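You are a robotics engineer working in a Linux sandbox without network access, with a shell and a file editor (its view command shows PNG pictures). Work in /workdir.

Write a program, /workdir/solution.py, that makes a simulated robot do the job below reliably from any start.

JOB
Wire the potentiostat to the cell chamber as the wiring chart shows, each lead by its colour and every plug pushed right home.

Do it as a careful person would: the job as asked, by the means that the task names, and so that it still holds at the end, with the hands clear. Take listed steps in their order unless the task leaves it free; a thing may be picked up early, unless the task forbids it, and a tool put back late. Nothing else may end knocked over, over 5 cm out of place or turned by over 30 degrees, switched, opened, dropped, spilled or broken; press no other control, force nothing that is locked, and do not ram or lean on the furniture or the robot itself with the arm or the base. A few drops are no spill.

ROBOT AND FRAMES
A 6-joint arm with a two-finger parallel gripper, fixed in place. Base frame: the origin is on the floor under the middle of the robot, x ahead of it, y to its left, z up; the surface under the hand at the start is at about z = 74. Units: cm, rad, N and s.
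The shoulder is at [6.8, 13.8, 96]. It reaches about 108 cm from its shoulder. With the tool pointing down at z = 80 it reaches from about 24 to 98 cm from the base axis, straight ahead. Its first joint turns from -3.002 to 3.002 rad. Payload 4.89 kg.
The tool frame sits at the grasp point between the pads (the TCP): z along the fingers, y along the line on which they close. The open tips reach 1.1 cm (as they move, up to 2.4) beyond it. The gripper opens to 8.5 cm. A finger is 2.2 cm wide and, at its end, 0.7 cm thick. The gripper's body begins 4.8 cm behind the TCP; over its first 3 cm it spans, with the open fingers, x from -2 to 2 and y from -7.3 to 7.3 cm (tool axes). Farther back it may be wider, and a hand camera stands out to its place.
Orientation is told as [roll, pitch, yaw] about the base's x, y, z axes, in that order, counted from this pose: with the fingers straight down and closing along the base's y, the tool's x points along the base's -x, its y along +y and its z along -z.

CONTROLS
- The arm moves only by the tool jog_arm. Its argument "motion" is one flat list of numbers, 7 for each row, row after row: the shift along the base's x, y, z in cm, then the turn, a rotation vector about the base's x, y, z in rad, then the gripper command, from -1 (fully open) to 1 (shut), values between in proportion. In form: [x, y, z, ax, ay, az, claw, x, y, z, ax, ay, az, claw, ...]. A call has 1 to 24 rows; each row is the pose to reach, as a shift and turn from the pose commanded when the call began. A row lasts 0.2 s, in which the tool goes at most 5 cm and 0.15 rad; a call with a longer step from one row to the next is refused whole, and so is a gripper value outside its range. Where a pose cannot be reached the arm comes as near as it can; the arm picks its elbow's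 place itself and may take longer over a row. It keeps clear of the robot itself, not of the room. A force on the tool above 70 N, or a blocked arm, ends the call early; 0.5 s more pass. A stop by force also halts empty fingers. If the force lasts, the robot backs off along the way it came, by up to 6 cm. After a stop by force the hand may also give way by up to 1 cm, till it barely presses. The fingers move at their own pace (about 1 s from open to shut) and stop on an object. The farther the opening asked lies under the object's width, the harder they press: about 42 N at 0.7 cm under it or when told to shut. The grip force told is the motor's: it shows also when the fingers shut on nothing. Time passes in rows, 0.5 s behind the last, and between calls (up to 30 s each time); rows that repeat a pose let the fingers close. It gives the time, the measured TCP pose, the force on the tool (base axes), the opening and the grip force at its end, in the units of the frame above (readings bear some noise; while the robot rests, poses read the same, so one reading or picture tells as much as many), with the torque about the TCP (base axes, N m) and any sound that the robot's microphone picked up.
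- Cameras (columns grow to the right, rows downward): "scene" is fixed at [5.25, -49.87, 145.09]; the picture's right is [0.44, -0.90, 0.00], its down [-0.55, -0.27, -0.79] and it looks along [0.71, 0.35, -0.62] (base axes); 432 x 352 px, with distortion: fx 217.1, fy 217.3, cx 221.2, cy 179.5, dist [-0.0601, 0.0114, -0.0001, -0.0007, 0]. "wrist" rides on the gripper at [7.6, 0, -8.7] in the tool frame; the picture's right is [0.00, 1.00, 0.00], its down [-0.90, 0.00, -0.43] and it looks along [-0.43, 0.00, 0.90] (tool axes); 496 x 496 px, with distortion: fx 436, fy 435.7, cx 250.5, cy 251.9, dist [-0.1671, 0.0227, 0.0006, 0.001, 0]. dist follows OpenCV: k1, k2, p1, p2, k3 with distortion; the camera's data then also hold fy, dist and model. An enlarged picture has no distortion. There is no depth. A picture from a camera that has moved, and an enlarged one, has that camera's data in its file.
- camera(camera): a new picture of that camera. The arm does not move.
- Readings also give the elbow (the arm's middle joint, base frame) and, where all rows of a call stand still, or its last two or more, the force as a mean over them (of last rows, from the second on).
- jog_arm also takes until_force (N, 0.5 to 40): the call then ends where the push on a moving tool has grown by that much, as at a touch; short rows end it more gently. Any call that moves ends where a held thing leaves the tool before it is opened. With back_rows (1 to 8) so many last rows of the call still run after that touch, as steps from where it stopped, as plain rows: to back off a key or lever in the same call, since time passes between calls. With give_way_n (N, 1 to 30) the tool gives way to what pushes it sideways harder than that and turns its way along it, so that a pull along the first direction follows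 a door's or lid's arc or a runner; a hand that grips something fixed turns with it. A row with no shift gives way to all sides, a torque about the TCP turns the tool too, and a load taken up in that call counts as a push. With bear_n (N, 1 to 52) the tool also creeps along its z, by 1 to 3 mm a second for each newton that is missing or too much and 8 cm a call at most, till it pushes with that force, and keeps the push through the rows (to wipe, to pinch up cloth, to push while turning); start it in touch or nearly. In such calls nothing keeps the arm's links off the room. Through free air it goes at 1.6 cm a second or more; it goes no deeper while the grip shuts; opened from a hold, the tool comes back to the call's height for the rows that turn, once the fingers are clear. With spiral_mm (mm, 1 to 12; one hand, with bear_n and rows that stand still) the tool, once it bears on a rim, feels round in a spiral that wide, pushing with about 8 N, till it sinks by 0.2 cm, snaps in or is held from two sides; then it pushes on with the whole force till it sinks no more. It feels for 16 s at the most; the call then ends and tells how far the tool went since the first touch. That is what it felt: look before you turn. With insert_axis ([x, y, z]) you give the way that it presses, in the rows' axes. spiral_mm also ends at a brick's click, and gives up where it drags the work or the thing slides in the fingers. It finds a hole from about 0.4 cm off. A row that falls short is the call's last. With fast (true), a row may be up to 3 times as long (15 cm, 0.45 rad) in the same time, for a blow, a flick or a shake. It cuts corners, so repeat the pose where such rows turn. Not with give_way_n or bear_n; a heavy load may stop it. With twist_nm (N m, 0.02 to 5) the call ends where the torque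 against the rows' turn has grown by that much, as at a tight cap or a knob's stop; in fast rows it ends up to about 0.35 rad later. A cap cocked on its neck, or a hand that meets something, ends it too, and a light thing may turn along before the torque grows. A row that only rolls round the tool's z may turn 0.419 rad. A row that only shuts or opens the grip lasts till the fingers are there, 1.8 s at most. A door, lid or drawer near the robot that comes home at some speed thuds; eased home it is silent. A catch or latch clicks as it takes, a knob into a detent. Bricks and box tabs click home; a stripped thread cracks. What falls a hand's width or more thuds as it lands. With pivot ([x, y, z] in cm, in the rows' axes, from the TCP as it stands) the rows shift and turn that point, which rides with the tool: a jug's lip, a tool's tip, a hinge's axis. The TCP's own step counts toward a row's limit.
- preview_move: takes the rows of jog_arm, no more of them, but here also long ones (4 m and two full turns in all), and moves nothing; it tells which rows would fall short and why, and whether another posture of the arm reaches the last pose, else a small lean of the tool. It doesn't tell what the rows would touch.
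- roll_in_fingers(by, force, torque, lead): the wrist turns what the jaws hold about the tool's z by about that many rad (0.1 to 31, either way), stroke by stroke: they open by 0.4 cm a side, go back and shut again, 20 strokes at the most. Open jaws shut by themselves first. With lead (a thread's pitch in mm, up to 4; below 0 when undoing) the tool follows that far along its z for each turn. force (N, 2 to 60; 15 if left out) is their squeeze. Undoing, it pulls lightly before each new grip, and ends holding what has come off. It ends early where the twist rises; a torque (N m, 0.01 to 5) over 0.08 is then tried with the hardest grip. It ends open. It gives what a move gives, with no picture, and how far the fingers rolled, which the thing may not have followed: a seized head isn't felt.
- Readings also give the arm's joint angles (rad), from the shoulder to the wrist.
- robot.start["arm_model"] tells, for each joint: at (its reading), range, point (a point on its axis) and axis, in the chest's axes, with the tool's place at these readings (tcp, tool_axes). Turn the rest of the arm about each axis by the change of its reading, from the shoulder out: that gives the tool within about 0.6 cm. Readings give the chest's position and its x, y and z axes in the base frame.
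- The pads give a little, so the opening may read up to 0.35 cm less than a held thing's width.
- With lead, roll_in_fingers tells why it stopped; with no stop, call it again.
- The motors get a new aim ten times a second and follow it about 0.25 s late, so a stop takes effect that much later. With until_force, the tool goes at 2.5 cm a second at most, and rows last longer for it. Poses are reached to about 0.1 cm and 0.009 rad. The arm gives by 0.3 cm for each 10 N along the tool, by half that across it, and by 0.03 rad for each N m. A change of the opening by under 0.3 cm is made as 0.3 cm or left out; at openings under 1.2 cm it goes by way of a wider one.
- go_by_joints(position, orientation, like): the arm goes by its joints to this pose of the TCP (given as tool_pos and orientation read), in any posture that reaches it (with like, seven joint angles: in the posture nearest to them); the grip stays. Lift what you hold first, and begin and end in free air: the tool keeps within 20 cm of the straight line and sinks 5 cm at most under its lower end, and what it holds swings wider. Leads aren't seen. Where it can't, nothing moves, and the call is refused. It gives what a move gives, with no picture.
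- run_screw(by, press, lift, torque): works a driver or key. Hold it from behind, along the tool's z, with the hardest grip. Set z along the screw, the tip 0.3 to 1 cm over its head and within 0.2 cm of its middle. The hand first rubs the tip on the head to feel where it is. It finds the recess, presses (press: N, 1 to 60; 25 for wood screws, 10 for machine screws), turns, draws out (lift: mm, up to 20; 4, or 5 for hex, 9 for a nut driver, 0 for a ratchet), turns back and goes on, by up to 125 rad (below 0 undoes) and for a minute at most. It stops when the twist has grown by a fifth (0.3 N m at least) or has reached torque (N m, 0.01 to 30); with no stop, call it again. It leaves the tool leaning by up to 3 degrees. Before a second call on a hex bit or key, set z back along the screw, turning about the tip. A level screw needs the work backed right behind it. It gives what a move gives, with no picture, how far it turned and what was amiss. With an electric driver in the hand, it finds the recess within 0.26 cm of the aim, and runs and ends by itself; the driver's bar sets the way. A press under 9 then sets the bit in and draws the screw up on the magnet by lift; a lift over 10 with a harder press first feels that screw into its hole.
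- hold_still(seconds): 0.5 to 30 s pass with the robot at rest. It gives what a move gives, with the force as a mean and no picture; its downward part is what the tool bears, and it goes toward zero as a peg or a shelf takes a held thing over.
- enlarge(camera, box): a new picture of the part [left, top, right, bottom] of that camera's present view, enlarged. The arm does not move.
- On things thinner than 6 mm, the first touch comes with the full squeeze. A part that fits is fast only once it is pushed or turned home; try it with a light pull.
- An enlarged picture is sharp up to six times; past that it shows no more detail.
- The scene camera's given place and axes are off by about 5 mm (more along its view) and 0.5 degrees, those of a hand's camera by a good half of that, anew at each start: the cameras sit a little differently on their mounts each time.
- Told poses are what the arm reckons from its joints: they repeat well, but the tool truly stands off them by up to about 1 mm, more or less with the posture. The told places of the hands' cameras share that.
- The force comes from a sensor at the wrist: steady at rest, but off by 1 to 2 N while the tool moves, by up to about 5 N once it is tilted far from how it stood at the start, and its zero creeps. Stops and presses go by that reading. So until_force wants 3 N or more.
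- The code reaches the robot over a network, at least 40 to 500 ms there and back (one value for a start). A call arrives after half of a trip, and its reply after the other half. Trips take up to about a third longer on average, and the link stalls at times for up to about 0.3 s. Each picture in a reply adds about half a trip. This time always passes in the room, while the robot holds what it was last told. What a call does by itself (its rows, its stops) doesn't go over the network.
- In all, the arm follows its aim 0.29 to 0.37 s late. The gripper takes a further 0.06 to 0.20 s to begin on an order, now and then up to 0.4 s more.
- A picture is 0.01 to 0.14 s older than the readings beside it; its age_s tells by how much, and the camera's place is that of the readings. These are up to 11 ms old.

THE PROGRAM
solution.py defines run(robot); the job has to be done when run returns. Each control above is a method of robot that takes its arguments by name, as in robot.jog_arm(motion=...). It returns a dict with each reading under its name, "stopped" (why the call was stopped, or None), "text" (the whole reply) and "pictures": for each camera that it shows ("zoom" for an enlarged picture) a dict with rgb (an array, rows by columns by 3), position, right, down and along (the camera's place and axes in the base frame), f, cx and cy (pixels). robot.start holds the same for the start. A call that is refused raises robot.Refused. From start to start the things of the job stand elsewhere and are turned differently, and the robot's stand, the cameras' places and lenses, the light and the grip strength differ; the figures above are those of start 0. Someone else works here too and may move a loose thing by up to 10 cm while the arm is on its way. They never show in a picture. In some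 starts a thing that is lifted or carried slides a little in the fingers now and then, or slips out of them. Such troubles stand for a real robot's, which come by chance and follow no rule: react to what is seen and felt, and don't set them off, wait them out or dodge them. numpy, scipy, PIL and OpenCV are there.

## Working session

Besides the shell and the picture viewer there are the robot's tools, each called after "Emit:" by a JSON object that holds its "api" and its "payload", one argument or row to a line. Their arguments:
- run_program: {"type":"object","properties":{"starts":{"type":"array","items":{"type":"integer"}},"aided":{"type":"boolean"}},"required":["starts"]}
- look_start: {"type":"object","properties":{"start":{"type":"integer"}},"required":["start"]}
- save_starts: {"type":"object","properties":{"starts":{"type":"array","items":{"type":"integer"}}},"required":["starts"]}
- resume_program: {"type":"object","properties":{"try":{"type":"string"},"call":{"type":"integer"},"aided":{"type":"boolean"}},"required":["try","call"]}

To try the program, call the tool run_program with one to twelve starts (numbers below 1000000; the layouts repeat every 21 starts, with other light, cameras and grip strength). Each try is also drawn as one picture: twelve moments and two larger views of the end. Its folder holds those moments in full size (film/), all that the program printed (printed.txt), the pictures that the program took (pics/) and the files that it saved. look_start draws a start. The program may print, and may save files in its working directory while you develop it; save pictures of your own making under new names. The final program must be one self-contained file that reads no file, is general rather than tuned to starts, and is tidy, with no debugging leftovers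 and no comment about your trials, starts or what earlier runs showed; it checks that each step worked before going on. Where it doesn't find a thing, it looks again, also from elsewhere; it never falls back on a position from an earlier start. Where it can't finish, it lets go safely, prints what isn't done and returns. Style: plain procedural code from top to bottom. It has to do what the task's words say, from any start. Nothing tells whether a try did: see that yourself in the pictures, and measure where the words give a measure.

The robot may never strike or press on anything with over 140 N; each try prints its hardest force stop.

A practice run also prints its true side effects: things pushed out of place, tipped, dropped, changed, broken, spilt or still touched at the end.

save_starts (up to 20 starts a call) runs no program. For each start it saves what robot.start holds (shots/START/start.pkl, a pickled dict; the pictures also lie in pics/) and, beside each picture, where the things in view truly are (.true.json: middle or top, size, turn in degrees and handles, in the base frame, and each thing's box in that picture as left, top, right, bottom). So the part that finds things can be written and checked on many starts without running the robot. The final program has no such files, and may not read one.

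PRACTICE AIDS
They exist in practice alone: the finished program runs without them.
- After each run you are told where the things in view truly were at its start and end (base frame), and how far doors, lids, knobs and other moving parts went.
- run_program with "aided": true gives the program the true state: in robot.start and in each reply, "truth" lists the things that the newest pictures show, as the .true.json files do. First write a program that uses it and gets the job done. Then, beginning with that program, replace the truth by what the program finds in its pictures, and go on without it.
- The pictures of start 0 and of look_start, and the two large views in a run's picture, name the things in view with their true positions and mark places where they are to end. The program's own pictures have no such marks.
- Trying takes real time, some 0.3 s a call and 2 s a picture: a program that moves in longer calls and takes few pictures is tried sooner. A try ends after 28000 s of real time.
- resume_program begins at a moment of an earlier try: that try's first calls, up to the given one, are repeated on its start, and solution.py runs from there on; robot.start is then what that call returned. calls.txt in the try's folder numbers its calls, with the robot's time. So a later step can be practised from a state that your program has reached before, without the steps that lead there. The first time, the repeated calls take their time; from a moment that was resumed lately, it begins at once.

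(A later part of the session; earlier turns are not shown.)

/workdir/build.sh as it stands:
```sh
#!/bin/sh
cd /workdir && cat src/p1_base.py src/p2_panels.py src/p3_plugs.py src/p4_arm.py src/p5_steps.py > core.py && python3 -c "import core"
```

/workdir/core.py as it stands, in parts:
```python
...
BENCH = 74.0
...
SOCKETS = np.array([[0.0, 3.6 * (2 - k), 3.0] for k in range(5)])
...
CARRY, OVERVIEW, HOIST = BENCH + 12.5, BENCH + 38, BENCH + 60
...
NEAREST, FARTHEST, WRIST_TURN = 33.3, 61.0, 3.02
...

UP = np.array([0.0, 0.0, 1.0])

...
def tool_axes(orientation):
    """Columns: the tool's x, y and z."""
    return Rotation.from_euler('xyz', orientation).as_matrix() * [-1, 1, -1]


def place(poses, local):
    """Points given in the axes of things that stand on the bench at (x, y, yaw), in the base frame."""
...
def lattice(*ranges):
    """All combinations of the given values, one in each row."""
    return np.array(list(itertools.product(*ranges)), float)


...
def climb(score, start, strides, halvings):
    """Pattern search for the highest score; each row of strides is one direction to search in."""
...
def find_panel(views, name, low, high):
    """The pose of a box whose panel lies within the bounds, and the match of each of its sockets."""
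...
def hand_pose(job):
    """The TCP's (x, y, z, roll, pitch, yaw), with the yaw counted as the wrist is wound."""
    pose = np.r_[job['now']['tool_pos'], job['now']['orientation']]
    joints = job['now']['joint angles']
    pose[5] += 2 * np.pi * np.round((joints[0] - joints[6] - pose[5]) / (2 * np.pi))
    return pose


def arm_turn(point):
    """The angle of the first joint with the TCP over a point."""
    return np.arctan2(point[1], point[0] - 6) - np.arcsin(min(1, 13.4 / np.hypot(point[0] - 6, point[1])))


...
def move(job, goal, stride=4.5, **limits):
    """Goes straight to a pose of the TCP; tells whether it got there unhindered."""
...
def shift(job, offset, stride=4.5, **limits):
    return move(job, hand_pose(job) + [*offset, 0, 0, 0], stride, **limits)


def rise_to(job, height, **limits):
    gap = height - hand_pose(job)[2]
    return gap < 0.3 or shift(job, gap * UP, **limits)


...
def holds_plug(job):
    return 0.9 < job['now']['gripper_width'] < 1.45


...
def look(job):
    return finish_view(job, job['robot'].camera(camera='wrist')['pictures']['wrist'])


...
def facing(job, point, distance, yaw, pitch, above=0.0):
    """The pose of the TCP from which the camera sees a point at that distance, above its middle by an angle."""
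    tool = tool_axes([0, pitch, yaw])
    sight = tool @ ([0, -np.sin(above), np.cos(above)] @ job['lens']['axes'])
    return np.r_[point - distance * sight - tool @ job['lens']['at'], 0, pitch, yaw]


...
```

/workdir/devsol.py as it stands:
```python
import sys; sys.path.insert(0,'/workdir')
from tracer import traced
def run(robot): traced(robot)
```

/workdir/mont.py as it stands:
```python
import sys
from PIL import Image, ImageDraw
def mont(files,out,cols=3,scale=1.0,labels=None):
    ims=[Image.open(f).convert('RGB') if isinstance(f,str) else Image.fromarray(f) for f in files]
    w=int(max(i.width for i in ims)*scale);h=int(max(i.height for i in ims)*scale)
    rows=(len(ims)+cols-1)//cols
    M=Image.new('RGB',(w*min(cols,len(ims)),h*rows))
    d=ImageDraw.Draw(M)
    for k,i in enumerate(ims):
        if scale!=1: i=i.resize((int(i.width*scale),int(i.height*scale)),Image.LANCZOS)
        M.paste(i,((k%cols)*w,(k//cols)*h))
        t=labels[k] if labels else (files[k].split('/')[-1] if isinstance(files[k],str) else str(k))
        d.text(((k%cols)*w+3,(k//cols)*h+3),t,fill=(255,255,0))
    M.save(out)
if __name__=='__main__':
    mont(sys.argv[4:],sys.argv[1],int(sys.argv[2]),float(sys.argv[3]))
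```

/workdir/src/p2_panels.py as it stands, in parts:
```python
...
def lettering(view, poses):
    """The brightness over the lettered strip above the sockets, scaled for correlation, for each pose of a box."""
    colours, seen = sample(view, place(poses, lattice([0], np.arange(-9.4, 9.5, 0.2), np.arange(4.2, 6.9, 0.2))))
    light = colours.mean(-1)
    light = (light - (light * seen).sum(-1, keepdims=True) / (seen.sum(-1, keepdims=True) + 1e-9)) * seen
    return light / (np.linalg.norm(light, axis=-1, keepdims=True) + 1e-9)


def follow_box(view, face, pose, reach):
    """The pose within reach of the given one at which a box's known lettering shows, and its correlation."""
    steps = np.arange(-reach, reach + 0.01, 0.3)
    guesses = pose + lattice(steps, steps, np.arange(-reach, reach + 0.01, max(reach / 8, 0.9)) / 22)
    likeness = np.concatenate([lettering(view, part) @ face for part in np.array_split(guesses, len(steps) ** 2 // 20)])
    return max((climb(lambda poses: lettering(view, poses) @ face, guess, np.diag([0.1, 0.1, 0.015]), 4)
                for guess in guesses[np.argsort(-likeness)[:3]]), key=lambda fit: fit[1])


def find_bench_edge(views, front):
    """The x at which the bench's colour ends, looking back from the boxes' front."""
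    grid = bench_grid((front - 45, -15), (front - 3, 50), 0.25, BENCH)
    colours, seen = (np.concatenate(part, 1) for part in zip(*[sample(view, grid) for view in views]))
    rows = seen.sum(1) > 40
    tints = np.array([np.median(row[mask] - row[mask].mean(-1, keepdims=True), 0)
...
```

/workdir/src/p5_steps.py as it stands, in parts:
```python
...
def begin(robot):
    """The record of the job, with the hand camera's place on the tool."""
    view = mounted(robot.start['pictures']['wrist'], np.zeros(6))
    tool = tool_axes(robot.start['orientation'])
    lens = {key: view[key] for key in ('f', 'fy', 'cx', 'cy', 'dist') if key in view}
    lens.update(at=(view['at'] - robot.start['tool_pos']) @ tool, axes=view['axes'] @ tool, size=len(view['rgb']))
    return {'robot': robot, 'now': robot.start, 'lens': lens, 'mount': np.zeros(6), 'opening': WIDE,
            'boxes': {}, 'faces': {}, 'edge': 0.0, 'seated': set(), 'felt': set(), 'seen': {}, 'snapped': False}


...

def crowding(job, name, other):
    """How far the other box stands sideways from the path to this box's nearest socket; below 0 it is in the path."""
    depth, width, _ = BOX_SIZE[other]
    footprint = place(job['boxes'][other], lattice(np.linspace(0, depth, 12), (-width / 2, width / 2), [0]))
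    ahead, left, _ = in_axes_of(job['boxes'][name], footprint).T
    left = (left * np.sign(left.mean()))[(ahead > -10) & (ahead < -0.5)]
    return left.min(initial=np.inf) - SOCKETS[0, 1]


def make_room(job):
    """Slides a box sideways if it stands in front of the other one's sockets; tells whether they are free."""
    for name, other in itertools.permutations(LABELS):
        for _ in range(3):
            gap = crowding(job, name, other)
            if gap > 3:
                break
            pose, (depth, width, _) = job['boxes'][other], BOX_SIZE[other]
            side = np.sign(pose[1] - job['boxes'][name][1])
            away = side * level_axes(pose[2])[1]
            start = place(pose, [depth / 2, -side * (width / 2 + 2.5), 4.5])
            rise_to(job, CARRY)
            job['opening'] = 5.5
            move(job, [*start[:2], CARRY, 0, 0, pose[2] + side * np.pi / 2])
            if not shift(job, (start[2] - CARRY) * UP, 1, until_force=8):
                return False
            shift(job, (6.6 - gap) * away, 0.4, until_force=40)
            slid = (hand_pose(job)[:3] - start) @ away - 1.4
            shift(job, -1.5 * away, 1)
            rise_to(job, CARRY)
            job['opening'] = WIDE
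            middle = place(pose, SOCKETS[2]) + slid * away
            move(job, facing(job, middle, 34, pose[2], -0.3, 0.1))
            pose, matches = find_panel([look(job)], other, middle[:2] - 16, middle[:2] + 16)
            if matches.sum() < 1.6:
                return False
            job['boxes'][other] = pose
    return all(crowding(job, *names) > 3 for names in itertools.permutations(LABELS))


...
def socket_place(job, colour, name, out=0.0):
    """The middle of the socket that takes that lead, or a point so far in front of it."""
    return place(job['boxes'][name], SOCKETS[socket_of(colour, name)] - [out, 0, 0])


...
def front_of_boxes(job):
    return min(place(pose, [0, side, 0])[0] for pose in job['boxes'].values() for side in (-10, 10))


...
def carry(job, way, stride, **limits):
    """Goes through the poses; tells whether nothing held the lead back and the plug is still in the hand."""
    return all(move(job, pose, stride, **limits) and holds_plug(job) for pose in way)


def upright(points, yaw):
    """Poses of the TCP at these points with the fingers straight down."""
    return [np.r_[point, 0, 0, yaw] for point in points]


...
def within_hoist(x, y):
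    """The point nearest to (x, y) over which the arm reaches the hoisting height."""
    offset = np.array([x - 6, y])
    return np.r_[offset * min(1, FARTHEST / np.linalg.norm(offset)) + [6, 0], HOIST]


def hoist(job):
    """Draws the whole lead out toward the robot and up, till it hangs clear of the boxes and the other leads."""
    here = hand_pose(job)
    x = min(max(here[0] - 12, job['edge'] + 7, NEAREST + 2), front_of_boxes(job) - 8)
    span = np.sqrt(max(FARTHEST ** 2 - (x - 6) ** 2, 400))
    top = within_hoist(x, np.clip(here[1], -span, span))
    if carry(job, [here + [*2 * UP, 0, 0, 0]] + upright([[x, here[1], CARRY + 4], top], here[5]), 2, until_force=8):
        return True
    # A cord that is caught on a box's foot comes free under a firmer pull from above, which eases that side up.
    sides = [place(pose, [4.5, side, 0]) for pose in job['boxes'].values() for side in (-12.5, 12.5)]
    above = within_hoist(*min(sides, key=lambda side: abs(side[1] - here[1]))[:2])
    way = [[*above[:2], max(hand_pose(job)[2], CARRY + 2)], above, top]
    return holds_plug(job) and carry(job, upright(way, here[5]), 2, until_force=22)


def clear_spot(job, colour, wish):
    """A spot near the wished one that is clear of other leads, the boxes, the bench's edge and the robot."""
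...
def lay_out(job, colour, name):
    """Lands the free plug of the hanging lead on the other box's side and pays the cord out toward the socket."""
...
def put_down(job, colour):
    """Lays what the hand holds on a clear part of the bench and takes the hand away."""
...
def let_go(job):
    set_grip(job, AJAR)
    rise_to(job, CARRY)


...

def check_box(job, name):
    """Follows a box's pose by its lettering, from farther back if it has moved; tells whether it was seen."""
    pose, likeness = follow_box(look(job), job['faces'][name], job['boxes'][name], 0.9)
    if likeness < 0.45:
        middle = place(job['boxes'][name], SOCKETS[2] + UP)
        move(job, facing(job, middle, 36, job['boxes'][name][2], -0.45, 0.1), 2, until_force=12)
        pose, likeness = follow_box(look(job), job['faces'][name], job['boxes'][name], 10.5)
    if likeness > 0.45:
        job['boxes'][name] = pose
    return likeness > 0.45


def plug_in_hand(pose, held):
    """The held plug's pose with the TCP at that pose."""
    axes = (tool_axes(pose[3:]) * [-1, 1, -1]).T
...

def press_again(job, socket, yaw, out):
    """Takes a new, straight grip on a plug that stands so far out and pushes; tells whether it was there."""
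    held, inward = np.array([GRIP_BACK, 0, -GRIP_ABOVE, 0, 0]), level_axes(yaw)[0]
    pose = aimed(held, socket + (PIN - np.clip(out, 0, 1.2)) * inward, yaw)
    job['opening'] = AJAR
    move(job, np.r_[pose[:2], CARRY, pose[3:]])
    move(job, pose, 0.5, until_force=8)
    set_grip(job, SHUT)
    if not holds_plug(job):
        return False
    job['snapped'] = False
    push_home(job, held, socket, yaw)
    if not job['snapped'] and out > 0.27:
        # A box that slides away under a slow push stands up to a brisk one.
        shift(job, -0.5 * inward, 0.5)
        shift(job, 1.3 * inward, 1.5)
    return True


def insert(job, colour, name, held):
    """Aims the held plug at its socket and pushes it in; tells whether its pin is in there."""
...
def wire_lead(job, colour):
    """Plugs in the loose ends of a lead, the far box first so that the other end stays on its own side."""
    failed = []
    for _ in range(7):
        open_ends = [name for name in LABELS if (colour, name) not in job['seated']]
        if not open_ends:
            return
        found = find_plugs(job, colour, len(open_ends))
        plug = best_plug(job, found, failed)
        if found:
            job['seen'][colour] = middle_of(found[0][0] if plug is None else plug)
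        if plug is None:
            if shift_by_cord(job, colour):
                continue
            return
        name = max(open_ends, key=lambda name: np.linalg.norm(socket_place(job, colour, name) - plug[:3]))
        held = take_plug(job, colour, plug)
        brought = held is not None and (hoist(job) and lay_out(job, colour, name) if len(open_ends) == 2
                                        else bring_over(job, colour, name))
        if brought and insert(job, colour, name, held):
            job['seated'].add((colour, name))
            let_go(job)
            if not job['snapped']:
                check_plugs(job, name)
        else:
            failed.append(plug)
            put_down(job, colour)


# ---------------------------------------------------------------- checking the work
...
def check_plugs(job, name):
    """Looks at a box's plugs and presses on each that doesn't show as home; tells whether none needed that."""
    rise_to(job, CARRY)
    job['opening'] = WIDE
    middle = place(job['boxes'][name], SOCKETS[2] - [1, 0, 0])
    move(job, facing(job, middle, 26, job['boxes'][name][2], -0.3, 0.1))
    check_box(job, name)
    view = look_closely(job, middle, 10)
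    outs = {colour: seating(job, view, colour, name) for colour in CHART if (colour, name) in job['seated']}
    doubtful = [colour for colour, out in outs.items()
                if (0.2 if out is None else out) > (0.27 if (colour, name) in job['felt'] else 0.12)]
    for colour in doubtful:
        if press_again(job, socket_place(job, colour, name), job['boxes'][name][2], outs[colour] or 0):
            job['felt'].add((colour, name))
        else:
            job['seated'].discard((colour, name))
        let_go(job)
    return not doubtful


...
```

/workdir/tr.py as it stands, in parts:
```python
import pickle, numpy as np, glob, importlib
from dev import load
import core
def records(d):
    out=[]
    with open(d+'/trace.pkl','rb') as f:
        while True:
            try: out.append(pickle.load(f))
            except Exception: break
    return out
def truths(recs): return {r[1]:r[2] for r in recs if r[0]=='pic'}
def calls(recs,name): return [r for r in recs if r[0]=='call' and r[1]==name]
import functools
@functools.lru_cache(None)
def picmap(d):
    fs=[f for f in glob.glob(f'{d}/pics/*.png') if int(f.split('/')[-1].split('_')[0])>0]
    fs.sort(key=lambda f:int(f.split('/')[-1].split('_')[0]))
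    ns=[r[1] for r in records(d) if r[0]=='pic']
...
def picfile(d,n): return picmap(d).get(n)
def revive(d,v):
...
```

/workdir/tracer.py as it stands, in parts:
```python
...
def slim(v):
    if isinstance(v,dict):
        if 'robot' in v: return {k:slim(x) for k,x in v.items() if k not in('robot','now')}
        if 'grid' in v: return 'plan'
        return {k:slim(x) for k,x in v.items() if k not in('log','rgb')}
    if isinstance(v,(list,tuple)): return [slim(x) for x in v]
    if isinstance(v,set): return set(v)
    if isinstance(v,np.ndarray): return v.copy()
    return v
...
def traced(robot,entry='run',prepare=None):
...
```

Emit:
{"api": "resume_program", "payload": {
  "try": "runs/014_start38",
  "call": 92,
  "aided": true
}}

```text
start 38: the program ran to its end; ended at 247 s after 22 calls; force stops 0; side effects: ps red lead a is still touched; picture: runs/015_start38/film.png
truly, at the start (base frame, cm): yellow lead middle [71.1, 67.8, 74.2]; yellow plug middle [56.3, 72.0, 74.6], turned -97.0 degrees; yellow plug middle [55.7, 67.6, 74.6], turned -97.0 degrees; blue lead middle [56.0, 53.7, 74.2]; blue plug middle [42.9, 61.7, 74.6], turned -114.0 degrees; blue plug middle [41.2, 57.7, 74.6], turned -114.0 degrees; red lead middle [64.6, 43.6, 74.2]; red plug middle [49.5, 46.8, 74.6], turned -94.0 degrees; red plug middle [49.2, 42.4, 74.6], turned -94.0 degrees; white lead middle [68.4, 3.6, 74.2]; white plug middle [53.1, 4.1, 74.6], turned -84.0 degrees; white plug middle [53.5, -0.3, 74.6], turned -84.0 degrees; green lead middle [61.8, -14.2, 74.2]; green plug middle [48.3, -21.5, 74.6], turned -54.0 degrees; green plug middle [50.9, -25.0, 74.6], turned -54.0 degrees
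truly, at the end (base frame, cm): yellow lead middle [48.3, 10.0, 76.2]; yellow plug middle [60.9, 1.5, 77.0], turned 92.0 degrees; yellow plug middle [63.1, 23.0, 77.0], turned -59.0 degrees; blue lead middle [56.0, 53.7, 74.2]; blue plug middle [42.9, 61.7, 74.6], turned -114.0 degrees; blue plug middle [41.2, 57.7, 74.6], turned -114.0 degrees; red lead middle [66.7, 42.7, 106.5]; red plug middle [66.2, 44.5, 133.0], turned 116.0 degrees; red plug middle [65.9, 45.0, 79.7], turned -20.0 degrees; white lead middle [68.4, 3.6, 74.2]; white plug middle [53.1, 4.1, 74.6], turned -84.0 degrees; white plug middle [53.5, -0.3, 74.6], turned -84.0 degrees; green lead middle [61.8, -14.2, 74.2]; green plug middle [48.3, -21.5, 74.6], turned -54.0 degrees; green plug middle [50.9, -25.0, 74.6], turned -54.0 degrees
side [64.25774607 43.49497891 74.        ] 0.4559483446941557
[64.34, 43.49, 120.1] [0.0, 0.3, -9.9]
[64.3, 43.57, 121.26] [-0.6, 0.2, -8.2]
[64.24, 43.54, 122.11] [-0.6, 0.5, -10.5]
[64.31, 43.56, 123.17] [-0.7, 0.4, -12.2]
[64.27, 43.54, 124.23] [-0.9, 1.5, -11.0]
[64.21, 43.52, 125.4] [-0.8, 0.6, -11.1]
[64.19, 43.5, 126.42] [-0.7, 1.1, -9.0]
[64.14, 43.49, 127.53] [-1.5, 1.1, -8.4]
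[64.21, 43.53, 128.42] [-1.1, 1.3, -9.2]
[64.23, 43.49, 129.43] [-1.3, 0.7, -9.0]
[64.16, 43.5, 130.41] [-0.8, 1.1, -7.7]
[64.14, 43.48, 131.66] [-1.2, 0.5, 0.1]
[64.2, 43.45, 132.49] [-1.0, 0.9, 0.0]
[64.18, 43.47, 133.47] [-1.2, 1.0, -0.3]
```

```bash
cd /workdir && grep "^#" runs/015_start38/log.txt | head -6 | cut -c1-150; python3 mont.py tmp/a.png 4 0.9 runs/015_start38/pics/*zoom.png $(ls runs/015_start38/pics/*wrist.png | tail -1); python3 - <<'EOF'
import tr
for n,t in tr.truths(tr.records('runs/015_start38')).items():
    print(n,[(x['name'],x['centre'],x.get('yaw'),x.get('tilt')) for x in t if x['name'] in('potentiostat','red plug')])
EOF
```

```text
#1 t217 14 {'until_force': '8'} [64.27, 43.51, 98.99] [-0.005, 0.005, 3.082] F[-0.5, 0.0, -0.7] w1.24
#2 t222 19  [64.34, 43.5, 108.9] [0.004, -0.007, 0.456] F[1.7, 0.1, -5.0] w1.24
#3 t224 7  [64.22, 43.49, 113.93] [0.001, -0.897, 0.455] F[0.1, 0.1, -6.4] w1.24
#4 t227 18 {'until_force': '4'} [64.3, 43.55, 119.46] [0.002, -0.899, 0.456] F[-0.7, 0.6, -2.2] w1.24 STOP stopped in row 5: the force on the tool cha
#5 t229 2 {'until_force': '22'} [64.34, 43.49, 120.1] [0.0, -0.895, 0.454] F[0.0, 0.3, -9.9] w1.24
#6 t230 2 {'until_force': '22'} [64.3, 43.57, 121.26] [0.0, -0.897, 0.454] F[-0.6, 0.2, -8.2] w1.24
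9 [('red plug', [66.3, 44.5, 122.7], 116.0, 143), ('red plug', [60.4, 44.5, 75.0], 136.0, 98)]
14 [('red plug', [66.2, 44.5, 127.0], 116.0, 143), ('red plug', [64.7, 39.7, 74.7], 138.0, 83)]
19 [('red plug', [66.1, 44.5, 131.2], 116.0, 143), ('red plug', [67.9, 45.3, 77.8], -17.0, 25)]
22 [('red plug', [66.2, 44.5, 133.0], 116.0, 143), ('red plug', [65.9, 45.0, 79.7], -20.0, 27)]
```

View /workdir/tmp/a.png

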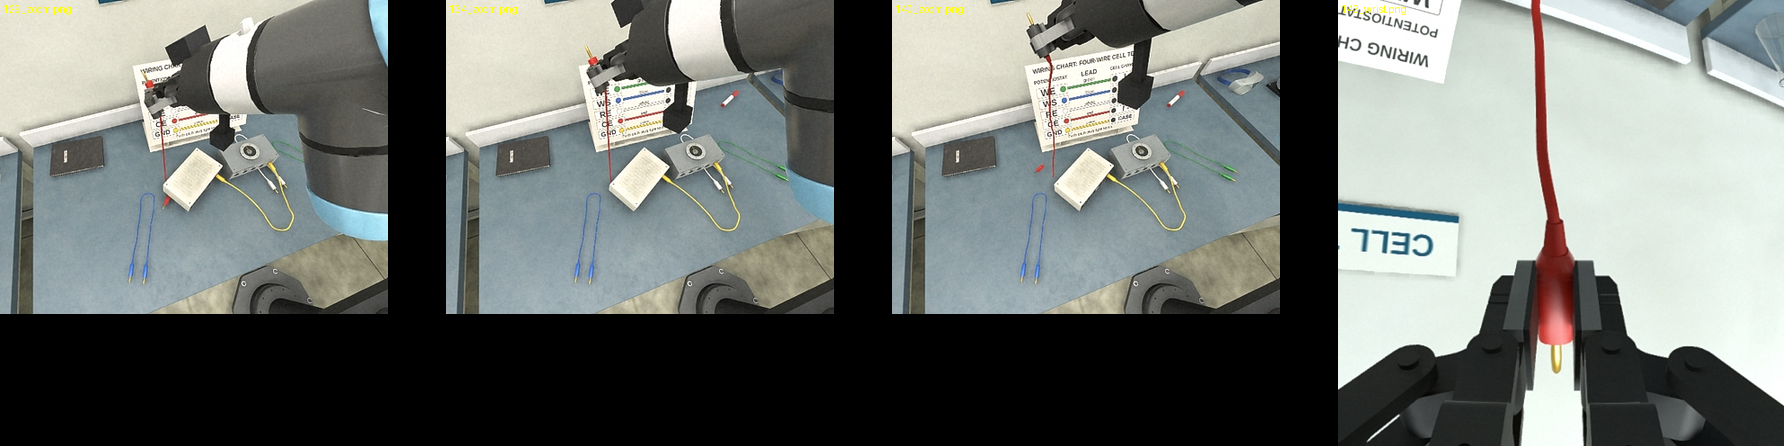

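```bash
cd /workdir && python3 - <<'EOF'
def swap(s,name,new):
    i=s.index('def '+name+'('); j=s.index('\n\n\n',i)
    return s[:i]+new.strip('\n')+s[j:]
s=open('src/p2_panels.py').read()
s=swap(s,'follow_box','''
def follow_box(view, face, pose, reach):
    """The pose within reach of the given one at which a box's known lettering shows, and its correlation."""
    def best_near(guesses):
        return max((climb(lambda poses: lettering(view, poses) @ face, guess, np.diag([0.1, 0.1, 0.015]), 4)
                    for guess in guesses), key=lambda fit: fit[1])

    steps = np.arange(-reach, reach + 0.01, 0.3)
    guesses = pose + lattice(steps, steps, np.arange(-reach, reach + 0.01, 0.9) / 15)
    parts = np.array_split(guesses, len(guesses) // 300 + 1)
    pose, _ = best_near(guesses[np.argsort(-np.concatenate([lettering(view, part) @ face for part in parts]))[:5]])
    # The labels look much alike, so a match may be off by whole sockets.
    return best_near(np.c_[place(pose, SOCKETS)[:, :2], np.full(len(SOCKETS), pose[2])])
''')
open('src/p2_panels.py','w').write(s)
s=open('src/p5_steps.py').read()
s=swap(s,'hoist','''
def hoist(job):
    """Draws the whole lead out toward the robot and up, till it hangs clear of the boxes and the other leads."""
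    here = hand_pose(job)
    x = min(max(here[0] - 12, job['edge'] + 7, NEAREST + 2), front_of_boxes(job) - 8)
    span = np.sqrt(max(FARTHEST ** 2 - (x - 6) ** 2, 400))
    top = within_hoist(x, np.clip(here[1], -span, span))
    if carry(job, [here + [*2 * UP, 0, 0, 0]] + upright([[x, here[1], CARRY + 4], top], here[5]), 2, until_force=8):
        return True
    # A cord that is caught under a box comes free under a firmer pull from right above, which eases that side up.
    # The hand leans out for it, both to reach there and to take the pull along the plug.
    sides = [place(pose, [7, side, 0]) for pose in job['boxes'].values() for side in (-11, 11)]
    side = min(sides, key=lambda side: np.hypot(side[1] - here[1], max(side[0] - here[0] - 30, 0)))
    way = [np.r_[side[:2], z, 0, -0.9, arm_turn(side)] for z in (max(hand_pose(job)[2], BENCH + 22), HOIST + 1)]
    return holds_plug(job) and carry(job, way + upright([top], arm_turn(top)), 2, until_force=22)
''')
s=swap(s,'check_box','''
def check_box(job, name):
    """Follows a box's pose by its lettering, from farther back if it has moved; tells whether it was seen."""
    pose, likeness = follow_box(look(job), job['faces'][name], job['boxes'][name], 0.9)
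    middle = place(job['boxes'][name], SOCKETS[2] + UP)
    for turn in (0, 0.5, -0.5):
        if likeness < 0.6:
            move(job, facing(job, middle, 36, job['boxes'][name][2] + turn, -0.45, 0.1), 2, until_force=12)
            pose, likeness = max((pose, likeness), follow_box(look(job), job['faces'][name], job['boxes'][name], 10.8),
                                 key=lambda fit: fit[1])
    if likeness > 0.53:
        job['boxes'][name] = pose
    return likeness > 0.53
''')
open('src/p5_steps.py','w').write(s)
EOF
./build.sh; cat > tmp/evfol.py <<'EOF'
import sys,time,glob; sys.path.insert(0,'/workdir')
import numpy as np,tr,core
for d in ['runs/014_start38','runs/014_start25','runs/013_start5','runs/013_start8']:
    recs=tr.records(d); T=tr.truths(recs)
    for c in tr.calls(recs,'follow_box'):
        v,face,pose,reach=c[4]
        if v['n']>400: break
        v=tr.revive(d,v); t0=time.time(); p,l=core.follow_box(v,face,pose,0.9 if reach<1 else 10.8); dt=time.time()-t0
        if reach>1 or np.abs(p-c[5][0]).max()>0.03 or l<0.66: print(d[-2:],v['n'],reach,np.round(c[5][0],2),round(c[5][1],2),'->',np.round(p,2),round(l,2),'%.1fs'%dt)
EOF
python3 tmp/evfol.py
```

```text
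38 136 0.9 [62.59 30.48  0.37] 0.13 -> [63.54 26.89  0.18] 0.22 0.4s
38 138 10.5 [55.28 29.82  0.88] 0.49 -> [58.07 27.51  0.88] 0.88 20.4s
38 197 0.9 [55.24 29.76  0.89] 0.51 -> [58.04 27.45  0.89] 0.93 0.3s
38 279 0.9 [55.28 29.8   0.89] 0.49 -> [58.05 27.49  0.89] 0.9 0.3s
38 312 0.9 [55.27 29.8   0.88] 0.47 -> [58.04 27.51  0.89] 0.83 0.3s
38 372 0.9 [55.32 29.82  0.88] 0.47 -> [58.06 27.54  0.89] 0.84 0.3s
38 396 0.9 [55.27 29.8   0.88] 0.48 -> [58.01 27.5   0.89] 0.83 0.3s
25 43 0.9 [47.8  7.5 -0.3] 0.22 -> [47.8  7.5 -0.3] 0.22 0.4s
25 45 10.5 [47.84  7.47 -0.29] 0.77 -> [47.84  7.47 -0.29] 0.77 19.7s
25 348 0.9 [47.84  7.51 -0.3 ] 0.33 -> [47.84  7.51 -0.3 ] 0.33 0.4s
25 350 10.5 [47.84  7.49 -0.29] 0.59 -> [47.84  7.49 -0.29] 0.59 18.5s
t8 192 0.9 [58.45 -5.42 -0.17] 0.64 -> [58.45 -5.42 -0.17] 0.64 0.3s
```

```bash
cd /workdir && python3 - <<'EOF'
def swap(s,name,new):
    i=s.index('def '+name+'('); j=s.index('\n\n\n',i)
    return s[:i]+new.strip('\n')+s[j:]
s=open('src/p5_steps.py').read()
i=s.index('def check_box('); j=s.index('\n\n\n',i); s=s[:i]+s[j+3:]
s=s.replace('''def crowding(''','''def check_box(job, name):
    """Follows a box's pose by its lettering, from farther back if it has moved; tells whether it was seen."""
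    pose = job['boxes'][name]
    for turn in (None, 0, 0.5, -0.5):
        if turn is not None:
            move(job, facing(job, place(pose, SOCKETS[2] + UP), 36, pose[2] + turn, -0.45, 0.1), 2, until_force=12)
        view = look(job)
        for reach in (0.9,) if turn is None else (0.9, 10.8):
            found, likeness = follow_box(view, job['faces'][name], pose, reach)
            if likeness > 0.56:
                job['boxes'][name] = found
                return True
    return False


def crowding(''')
old=s[s.index("            middle = place(pose, SOCKETS[2]) + slid * away"):s.index("    return all(crowding(job, *names)")]
s=s.replace(old,'''            job['boxes'][other] = pose = pose + slid * away
            move(job, facing(job, place(pose, SOCKETS[2]), 34, pose[2], -0.3, 0.1))
            if job['faces']:
                found = check_box(job, other)
            else:
                job['boxes'][other], matches = find_panel([look(job)], other, pose[:2] - 16, pose[:2] + 16)
                found = matches.sum() > 1.6
            if not found:
                return False
''')
s=s.replace("""            failed.append(plug)
            put_down(job, colour)
""","""            failed.append(plug)
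            put_down(job, colour)
            make_room(job)
""")
s=s.replace("""            if not shift(job, (start[2] - CARRY) * UP, 1, until_force=8):
                return False
""","""            if not shift(job, (start[2] - CARRY) * UP, 1, until_force=8):
                rise_to(job, CARRY)
                return False
""")
open('src/p5_steps.py','w').write(s)
EOF
./build.sh; awk 'length>120{print FILENAME": "FNR": "length}' core.py; sed -n '/^def make_room/,/^def measure/p' core.py
cat > solution.py <<'EOF'
import sys; sys.path.insert(0,'/workdir')
import numpy as np, tr
from tracer import traced
from scipy.spatial.transform import Rotation
def prepare(core,robot,log):
    recs=tr.records('/workdir/runs/014_start38')
    job=[r for r in recs if r[0]=='call' and r[2]<=92 and r[1]=='hoist'][-1][4][0]
    job=dict(job,robot=robot,now=robot.start); job['opening']=0.0
    here=core.hand_pose(job)
    for p in ([78,46,135],[80,-15,135],[70,52,135],[48,45,135],[50,-12,96],[50,10,96],[50,-12,135]):
        p=np.array(p,float); R=Rotation.from_matrix(core.tool_axes([0,-0.9,core.arm_turn(p)])@core.tool_axes(here[3:]).T).as_rotvec()
        print(p,robot.preview_move(motion=[*(p-here[:3]),*R,1])['text'][:200])
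    print(core.hoist(job), core.lay_out(job,'red','chamber'))
    held=np.array([1.988, 0.0, -2.16, 0.0, -0.002])
    print(core.insert(job,'red','chamber',held)); job['seated'].add(('red','chamber')); core.let_go(job)
    print(core.check_plugs(job,'potentiostat'),job['boxes'])
    job['opening']=2.5
    print(core.press_again(job,core.socket_place(job,'yellow','potentiostat'),job['boxes']['potentiostat'][2],0.3)); core.let_go(job)
    print(core.check_plugs(job,'potentiostat'),job['boxes'])
def run(robot): traced(robot,prepare=prepare)
EOF
```

```text
def make_room(job):
    """Slides a box sideways if it stands in front of the other one's sockets; tells whether they are free."""
    for name, other in itertools.permutations(LABELS):
        for _ in range(3):
            gap = crowding(job, name, other)
            if gap > 3:
                break
            pose, (depth, width, _) = job['boxes'][other], BOX_SIZE[other]
            side = np.sign(pose[1] - job['boxes'][name][1])
            away = side * level_axes(pose[2])[1]
            start = place(pose, [depth / 2, -side * (width / 2 + 2.5), 4.5])
            rise_to(job, CARRY)
            job['opening'] = 5.5
            move(job, [*start[:2], CARRY, 0, 0, pose[2] + side * np.pi / 2])
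            if not shift(job, (start[2] - CARRY) * UP, 1, until_force=8):
                rise_to(job, CARRY)
                return False
            shift(job, (6.6 - gap) * away, 0.4, until_force=40)
            slid = (hand_pose(job)[:3] - start) @ away - 1.4
            shift(job, -1.5 * away, 1)
            rise_to(job, CARRY)
            job['opening'] = WIDE
            job['boxes'][other] = pose = pose + slid * away
            move(job, facing(job, place(pose, SOCKETS[2]), 34, pose[2], -0.3, 0.1))
            if job['faces']:
                found = check_box(job, other)
            else:
                job['boxes'][other], matches = find_panel([look(job)], other, pose[:2] - 16, pose[:2] + 16)
                found = matches.sum() > 1.6
            if not found:
                return False
    return all(crowding(job, *names) > 3 for names in itertools.permutations(LABELS))


def measure_boxes(job):
```

Emit:
{"api": "resume_program", "payload": {
  "try": "runs/014_start38",
  "call": 90,
  "aided": true
}}

```text
start 38: the program ran to its end; ended at 307 s after 45 calls; force stops 0; side effects: none; picture: runs/016_start38/film.png
truly, at the start (base frame, cm): yellow lead middle [71.1, 67.8, 74.2]; yellow plug middle [56.3, 72.0, 74.6], turned -97.0 degrees; yellow plug middle [55.7, 67.6, 74.6], turned -97.0 degrees; blue lead middle [56.0, 53.7, 74.2]; blue plug middle [42.9, 61.7, 74.6], turned -114.0 degrees; blue plug middle [41.2, 57.7, 74.6], turned -114.0 degrees; red lead middle [64.6, 43.6, 74.2]; red plug middle [49.5, 46.8, 74.6], turned -94.0 degrees; red plug middle [49.2, 42.4, 74.6], turned -94.0 degrees; white lead middle [68.4, 3.6, 74.2]; white plug middle [53.1, 4.1, 74.6], turned -84.0 degrees; white plug middle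 [53.5, -0.3, 74.6], turned -84.0 degrees; green lead middle [61.8, -14.2, 74.2]; green plug middle [48.3, -21.5, 74.6], turned -54.0 degrees; green plug middle [50.9, -25.0, 74.6], turned -54.0 degrees
truly, at the end (base frame, cm): yellow lead middle [48.5, 10.3, 76.2]; yellow plug middle [63.6, 23.1, 77.0], turned -62.0 degrees; blue lead middle [56.0, 53.7, 74.2]; blue plug middle [42.9, 61.7, 74.6], turned -114.0 degrees; blue plug middle [41.2, 57.7, 74.6], turned -114.0 degrees; red lead middle [44.8, 19.8, 76.6]; red plug middle [60.5, 15.9, 77.0], turned 92.0 degrees; red plug middle [36.2, 29.2, 74.7], turned 97.0 degrees; potentiostat middle [66.2, 32.7, 77.6], turned -62.0 degrees; cell chamber middle [67.0, 8.8, 77.9], turned -88.0 degrees; wiring chart middle [90.2, 22.4, 90.2], turned -93.0 degrees
[ 78.  46. 135.] every row is in reach
[ 80. -15. 135.] would fall short: row 1 (row 1: joint 6 at its end (1 is at the shoulder); short by 73.3 cm and 2.321 rad; another posture of the arm reaches the last pose)
[ 70.  52. 135.] every row is in reach
[ 48.  45. 135.] every row is in reach
[ 50. -12.  96.] would fall short: row 1 (row 1: joint 6 at its end (1 is at the shoulder); short by 48.8 cm and 2.129 rad; another posture of the arm reaches the last pose)
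[50. 10. 96.] would fall short: row 1 (row 1: joint 6 at its end (1 is at the shoulder); short by 32.7 cm and 2.461 rad; another posture of the arm reaches the last pose)
[ 50. -12. 135.] would fall short: row 1 (row 1: joint 6 at its end (1 is at the shoulder); short by 65.2 cm and 2.129 rad; another posture of the arm reaches the last pose)
True True
True
True {'potentiostat': array([60.67949286, 29.84557082,  0.47104765]), 'chamber': array([6.16216384e+01, 8.67846129e+00, 3.14630868e-02])}
True
True {'potentiostat': array([60.91699286, 29.79557082,  0.49354765]), 'chamber': array([6.16216384e+01, 8.67846129e+00, 3.14630868e-02])}
```

```bash
cd /workdir && cp devsol.py solution.py; for d in runs/013* runs/014*; do echo -n "$d: "; grep -A1 "> seating" $d/log.txt | grep -v "^--" | paste - - | sed 's/.*view#\([0-9]*\), \(...\)[a-z]*, \(...\).*= /\1\2\3=/' | grep -v "=-\?0.0[05]0$" | tr '\n' ' '; echo; done
```

```text
runs/013_start10: 381redpot=-0.100 381whipot=-0.100 381blupot=-0.100 381grepot=-0.150 384whicha=-0.100 384blucha=-0.150 384grecha=-0.100 
runs/013_start18: 374yelpot=-0.150 374redpot=-0.100 374whipot=-0.150 374blupot=-0.100 374grepot=-0.100 377blucha=-0.100 
runs/013_start5: 404yelpot=0.600 404redpot=-0.150 404whipot=-0.150 404grepot=0.400 423grecha=-0.100 489yelpot=-0.200 489redpot=-0.200 489whipot=-0.150 489blupot=-0.200 489grepot=-0.200 492whicha=0.100 492blucha=-0.100 492grecha=-0.100 
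runs/013_start8: 386yelpot=-0.200 386whipot=-0.150 386blupot=-0.200 386grepot=-0.100 
runs/014_start25: 58yelcha=0.500 127redcha=0.300 196yelpot=-0.100 196whipot=0.250 266yelcha=-0.150 266blucha=0.500 363yelpot=-0.100 363whipot=-0.150 363blupot=-0.150 366grecha=-0.100 
runs/014_start37: 317yelpot=-0.200 317whipot=-0.150 317blupot=-0.200 317grepot=-0.150 320blucha=-0.100 320grecha=-0.100 
runs/014_start38: 462yelpot=None 462redpot=-0.100 462whipot=-0.200 470whicha=0.150 470blucha=-0.100 470grecha=-0.100 715redpot=-0.100 715whipot=-0.200 715blupot=-0.150 720redcha=-0.100 720whicha=0.150 720blucha=-0.150 720grecha=-0.100 967redpot=-0.100 967whipot=-0.200 967blupot=-0.200 970yelcha=0.300 970blucha=-0.100 
runs/014_start40: 317yelpot=-0.150 317whipot=-0.100 320blucha=-0.100 
```

```bash
cd /workdir && python3 - <<'EOF'
s=open('src/p5_steps.py').read()
s=s.replace("""'boxes': {}, 'faces': {}, 'edge': 0.0, 'seated': set(), 'felt': set(), 'seen': {}, 'snapped': False}""",
"""'boxes': {}, 'faces': {}, 'edge': 0.0, 'seen': {}, 'seated': {}, 'snapped': False}""")
s=s.replace('''    """The record of the job, with the hand camera's place on the tool."""
''','''    """The record of the job: the hand camera's place on the tool and its error, the opening asked for, the boxes'
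    poses and lettering, the bench's edge, where each lead was last seen, and for each plug in a socket how far it
    may seem to stand out before it is pressed again."""
''')
s=s.replace("""            job['seated'].add((colour, name))
""","""            job['seated'][colour, name] = HEARD if job['snapped'] else UNHEARD
""")
old=s[s.index("    doubtful = [colour for colour, out"):s.index("    return not doubtful")]
s=s.replace(old,'''    doubtful = [colour for colour, out in outs.items() if (0.2 if out is None else out) > job['seated'][colour, name]]
    for colour in doubtful:
        out, unheard = outs[colour] or 0, job['seated'][colour, name] < HEARD
        if press_again(job, socket_place(job, colour, name), job['boxes'][name][2], out, unheard or out > FELT):
            job['seated'][colour, name] = FLUSH if unheard and not job['snapped'] else FELT
        else:
            del job['seated'][colour, name]
        let_go(job)
''')
s=s.replace("def press_again(job, socket, yaw, out):","def press_again(job, socket, yaw, out, insist):")
s=s.replace("    if not job['snapped'] and out > 0.27:\n","    if insist and not job['snapped']:\n")
open('src/p5_steps.py','w').write(s)
s=open('src/p1_base.py').read()
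s=s.replace('''UP = np.array''','''# How far a plug may seem to stand out in a picture: one that went in without a snap, one that gave none when pressed
# again either, one that snapped in, and one that snapped in and was also pressed again or snapped at that press.
UNHEARD, FLUSH, HEARD, FELT = -1.0, 0.06, 0.12, 0.27

UP = np.array''')
open('src/p1_base.py','w').write(s)
t=open('tracer.py').read().replace("if isinstance(v,set): return set(v)","if isinstance(v,set): return set(v)")
EOF
./build.sh; awk 'length>120{print FILENAME": "FNR": "length}' core.py; grep -n "felt\|seated'\]" core.py
```

```text
649:               for name in LABELS if (colour, name) in job['seated'])
708:                   for colour, where in job['seated'] if where == name]
1016:        open_ends = [name for name in LABELS if (colour, name) not in job['seated']]
1032:            job['seated'][colour, name] = HEARD if job['snapped'] else UNHEARD
1063:    outs = {colour: seating(job, view, colour, name) for colour in CHART if (colour, name) in job['seated']}
1064:    doubtful = [colour for colour, out in outs.items() if (0.2 if out is None else out) > job['seated'][colour, name]]
1066:        out, unheard = outs[colour] or 0, job['seated'][colour, name] < HEARD
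1068:            job['seated'][colour, name] = FLUSH if unheard and not job['snapped'] else FELT
1070:            del job['seated'][colour, name]
1086:                   if (colour, name) not in job['seated']]
```

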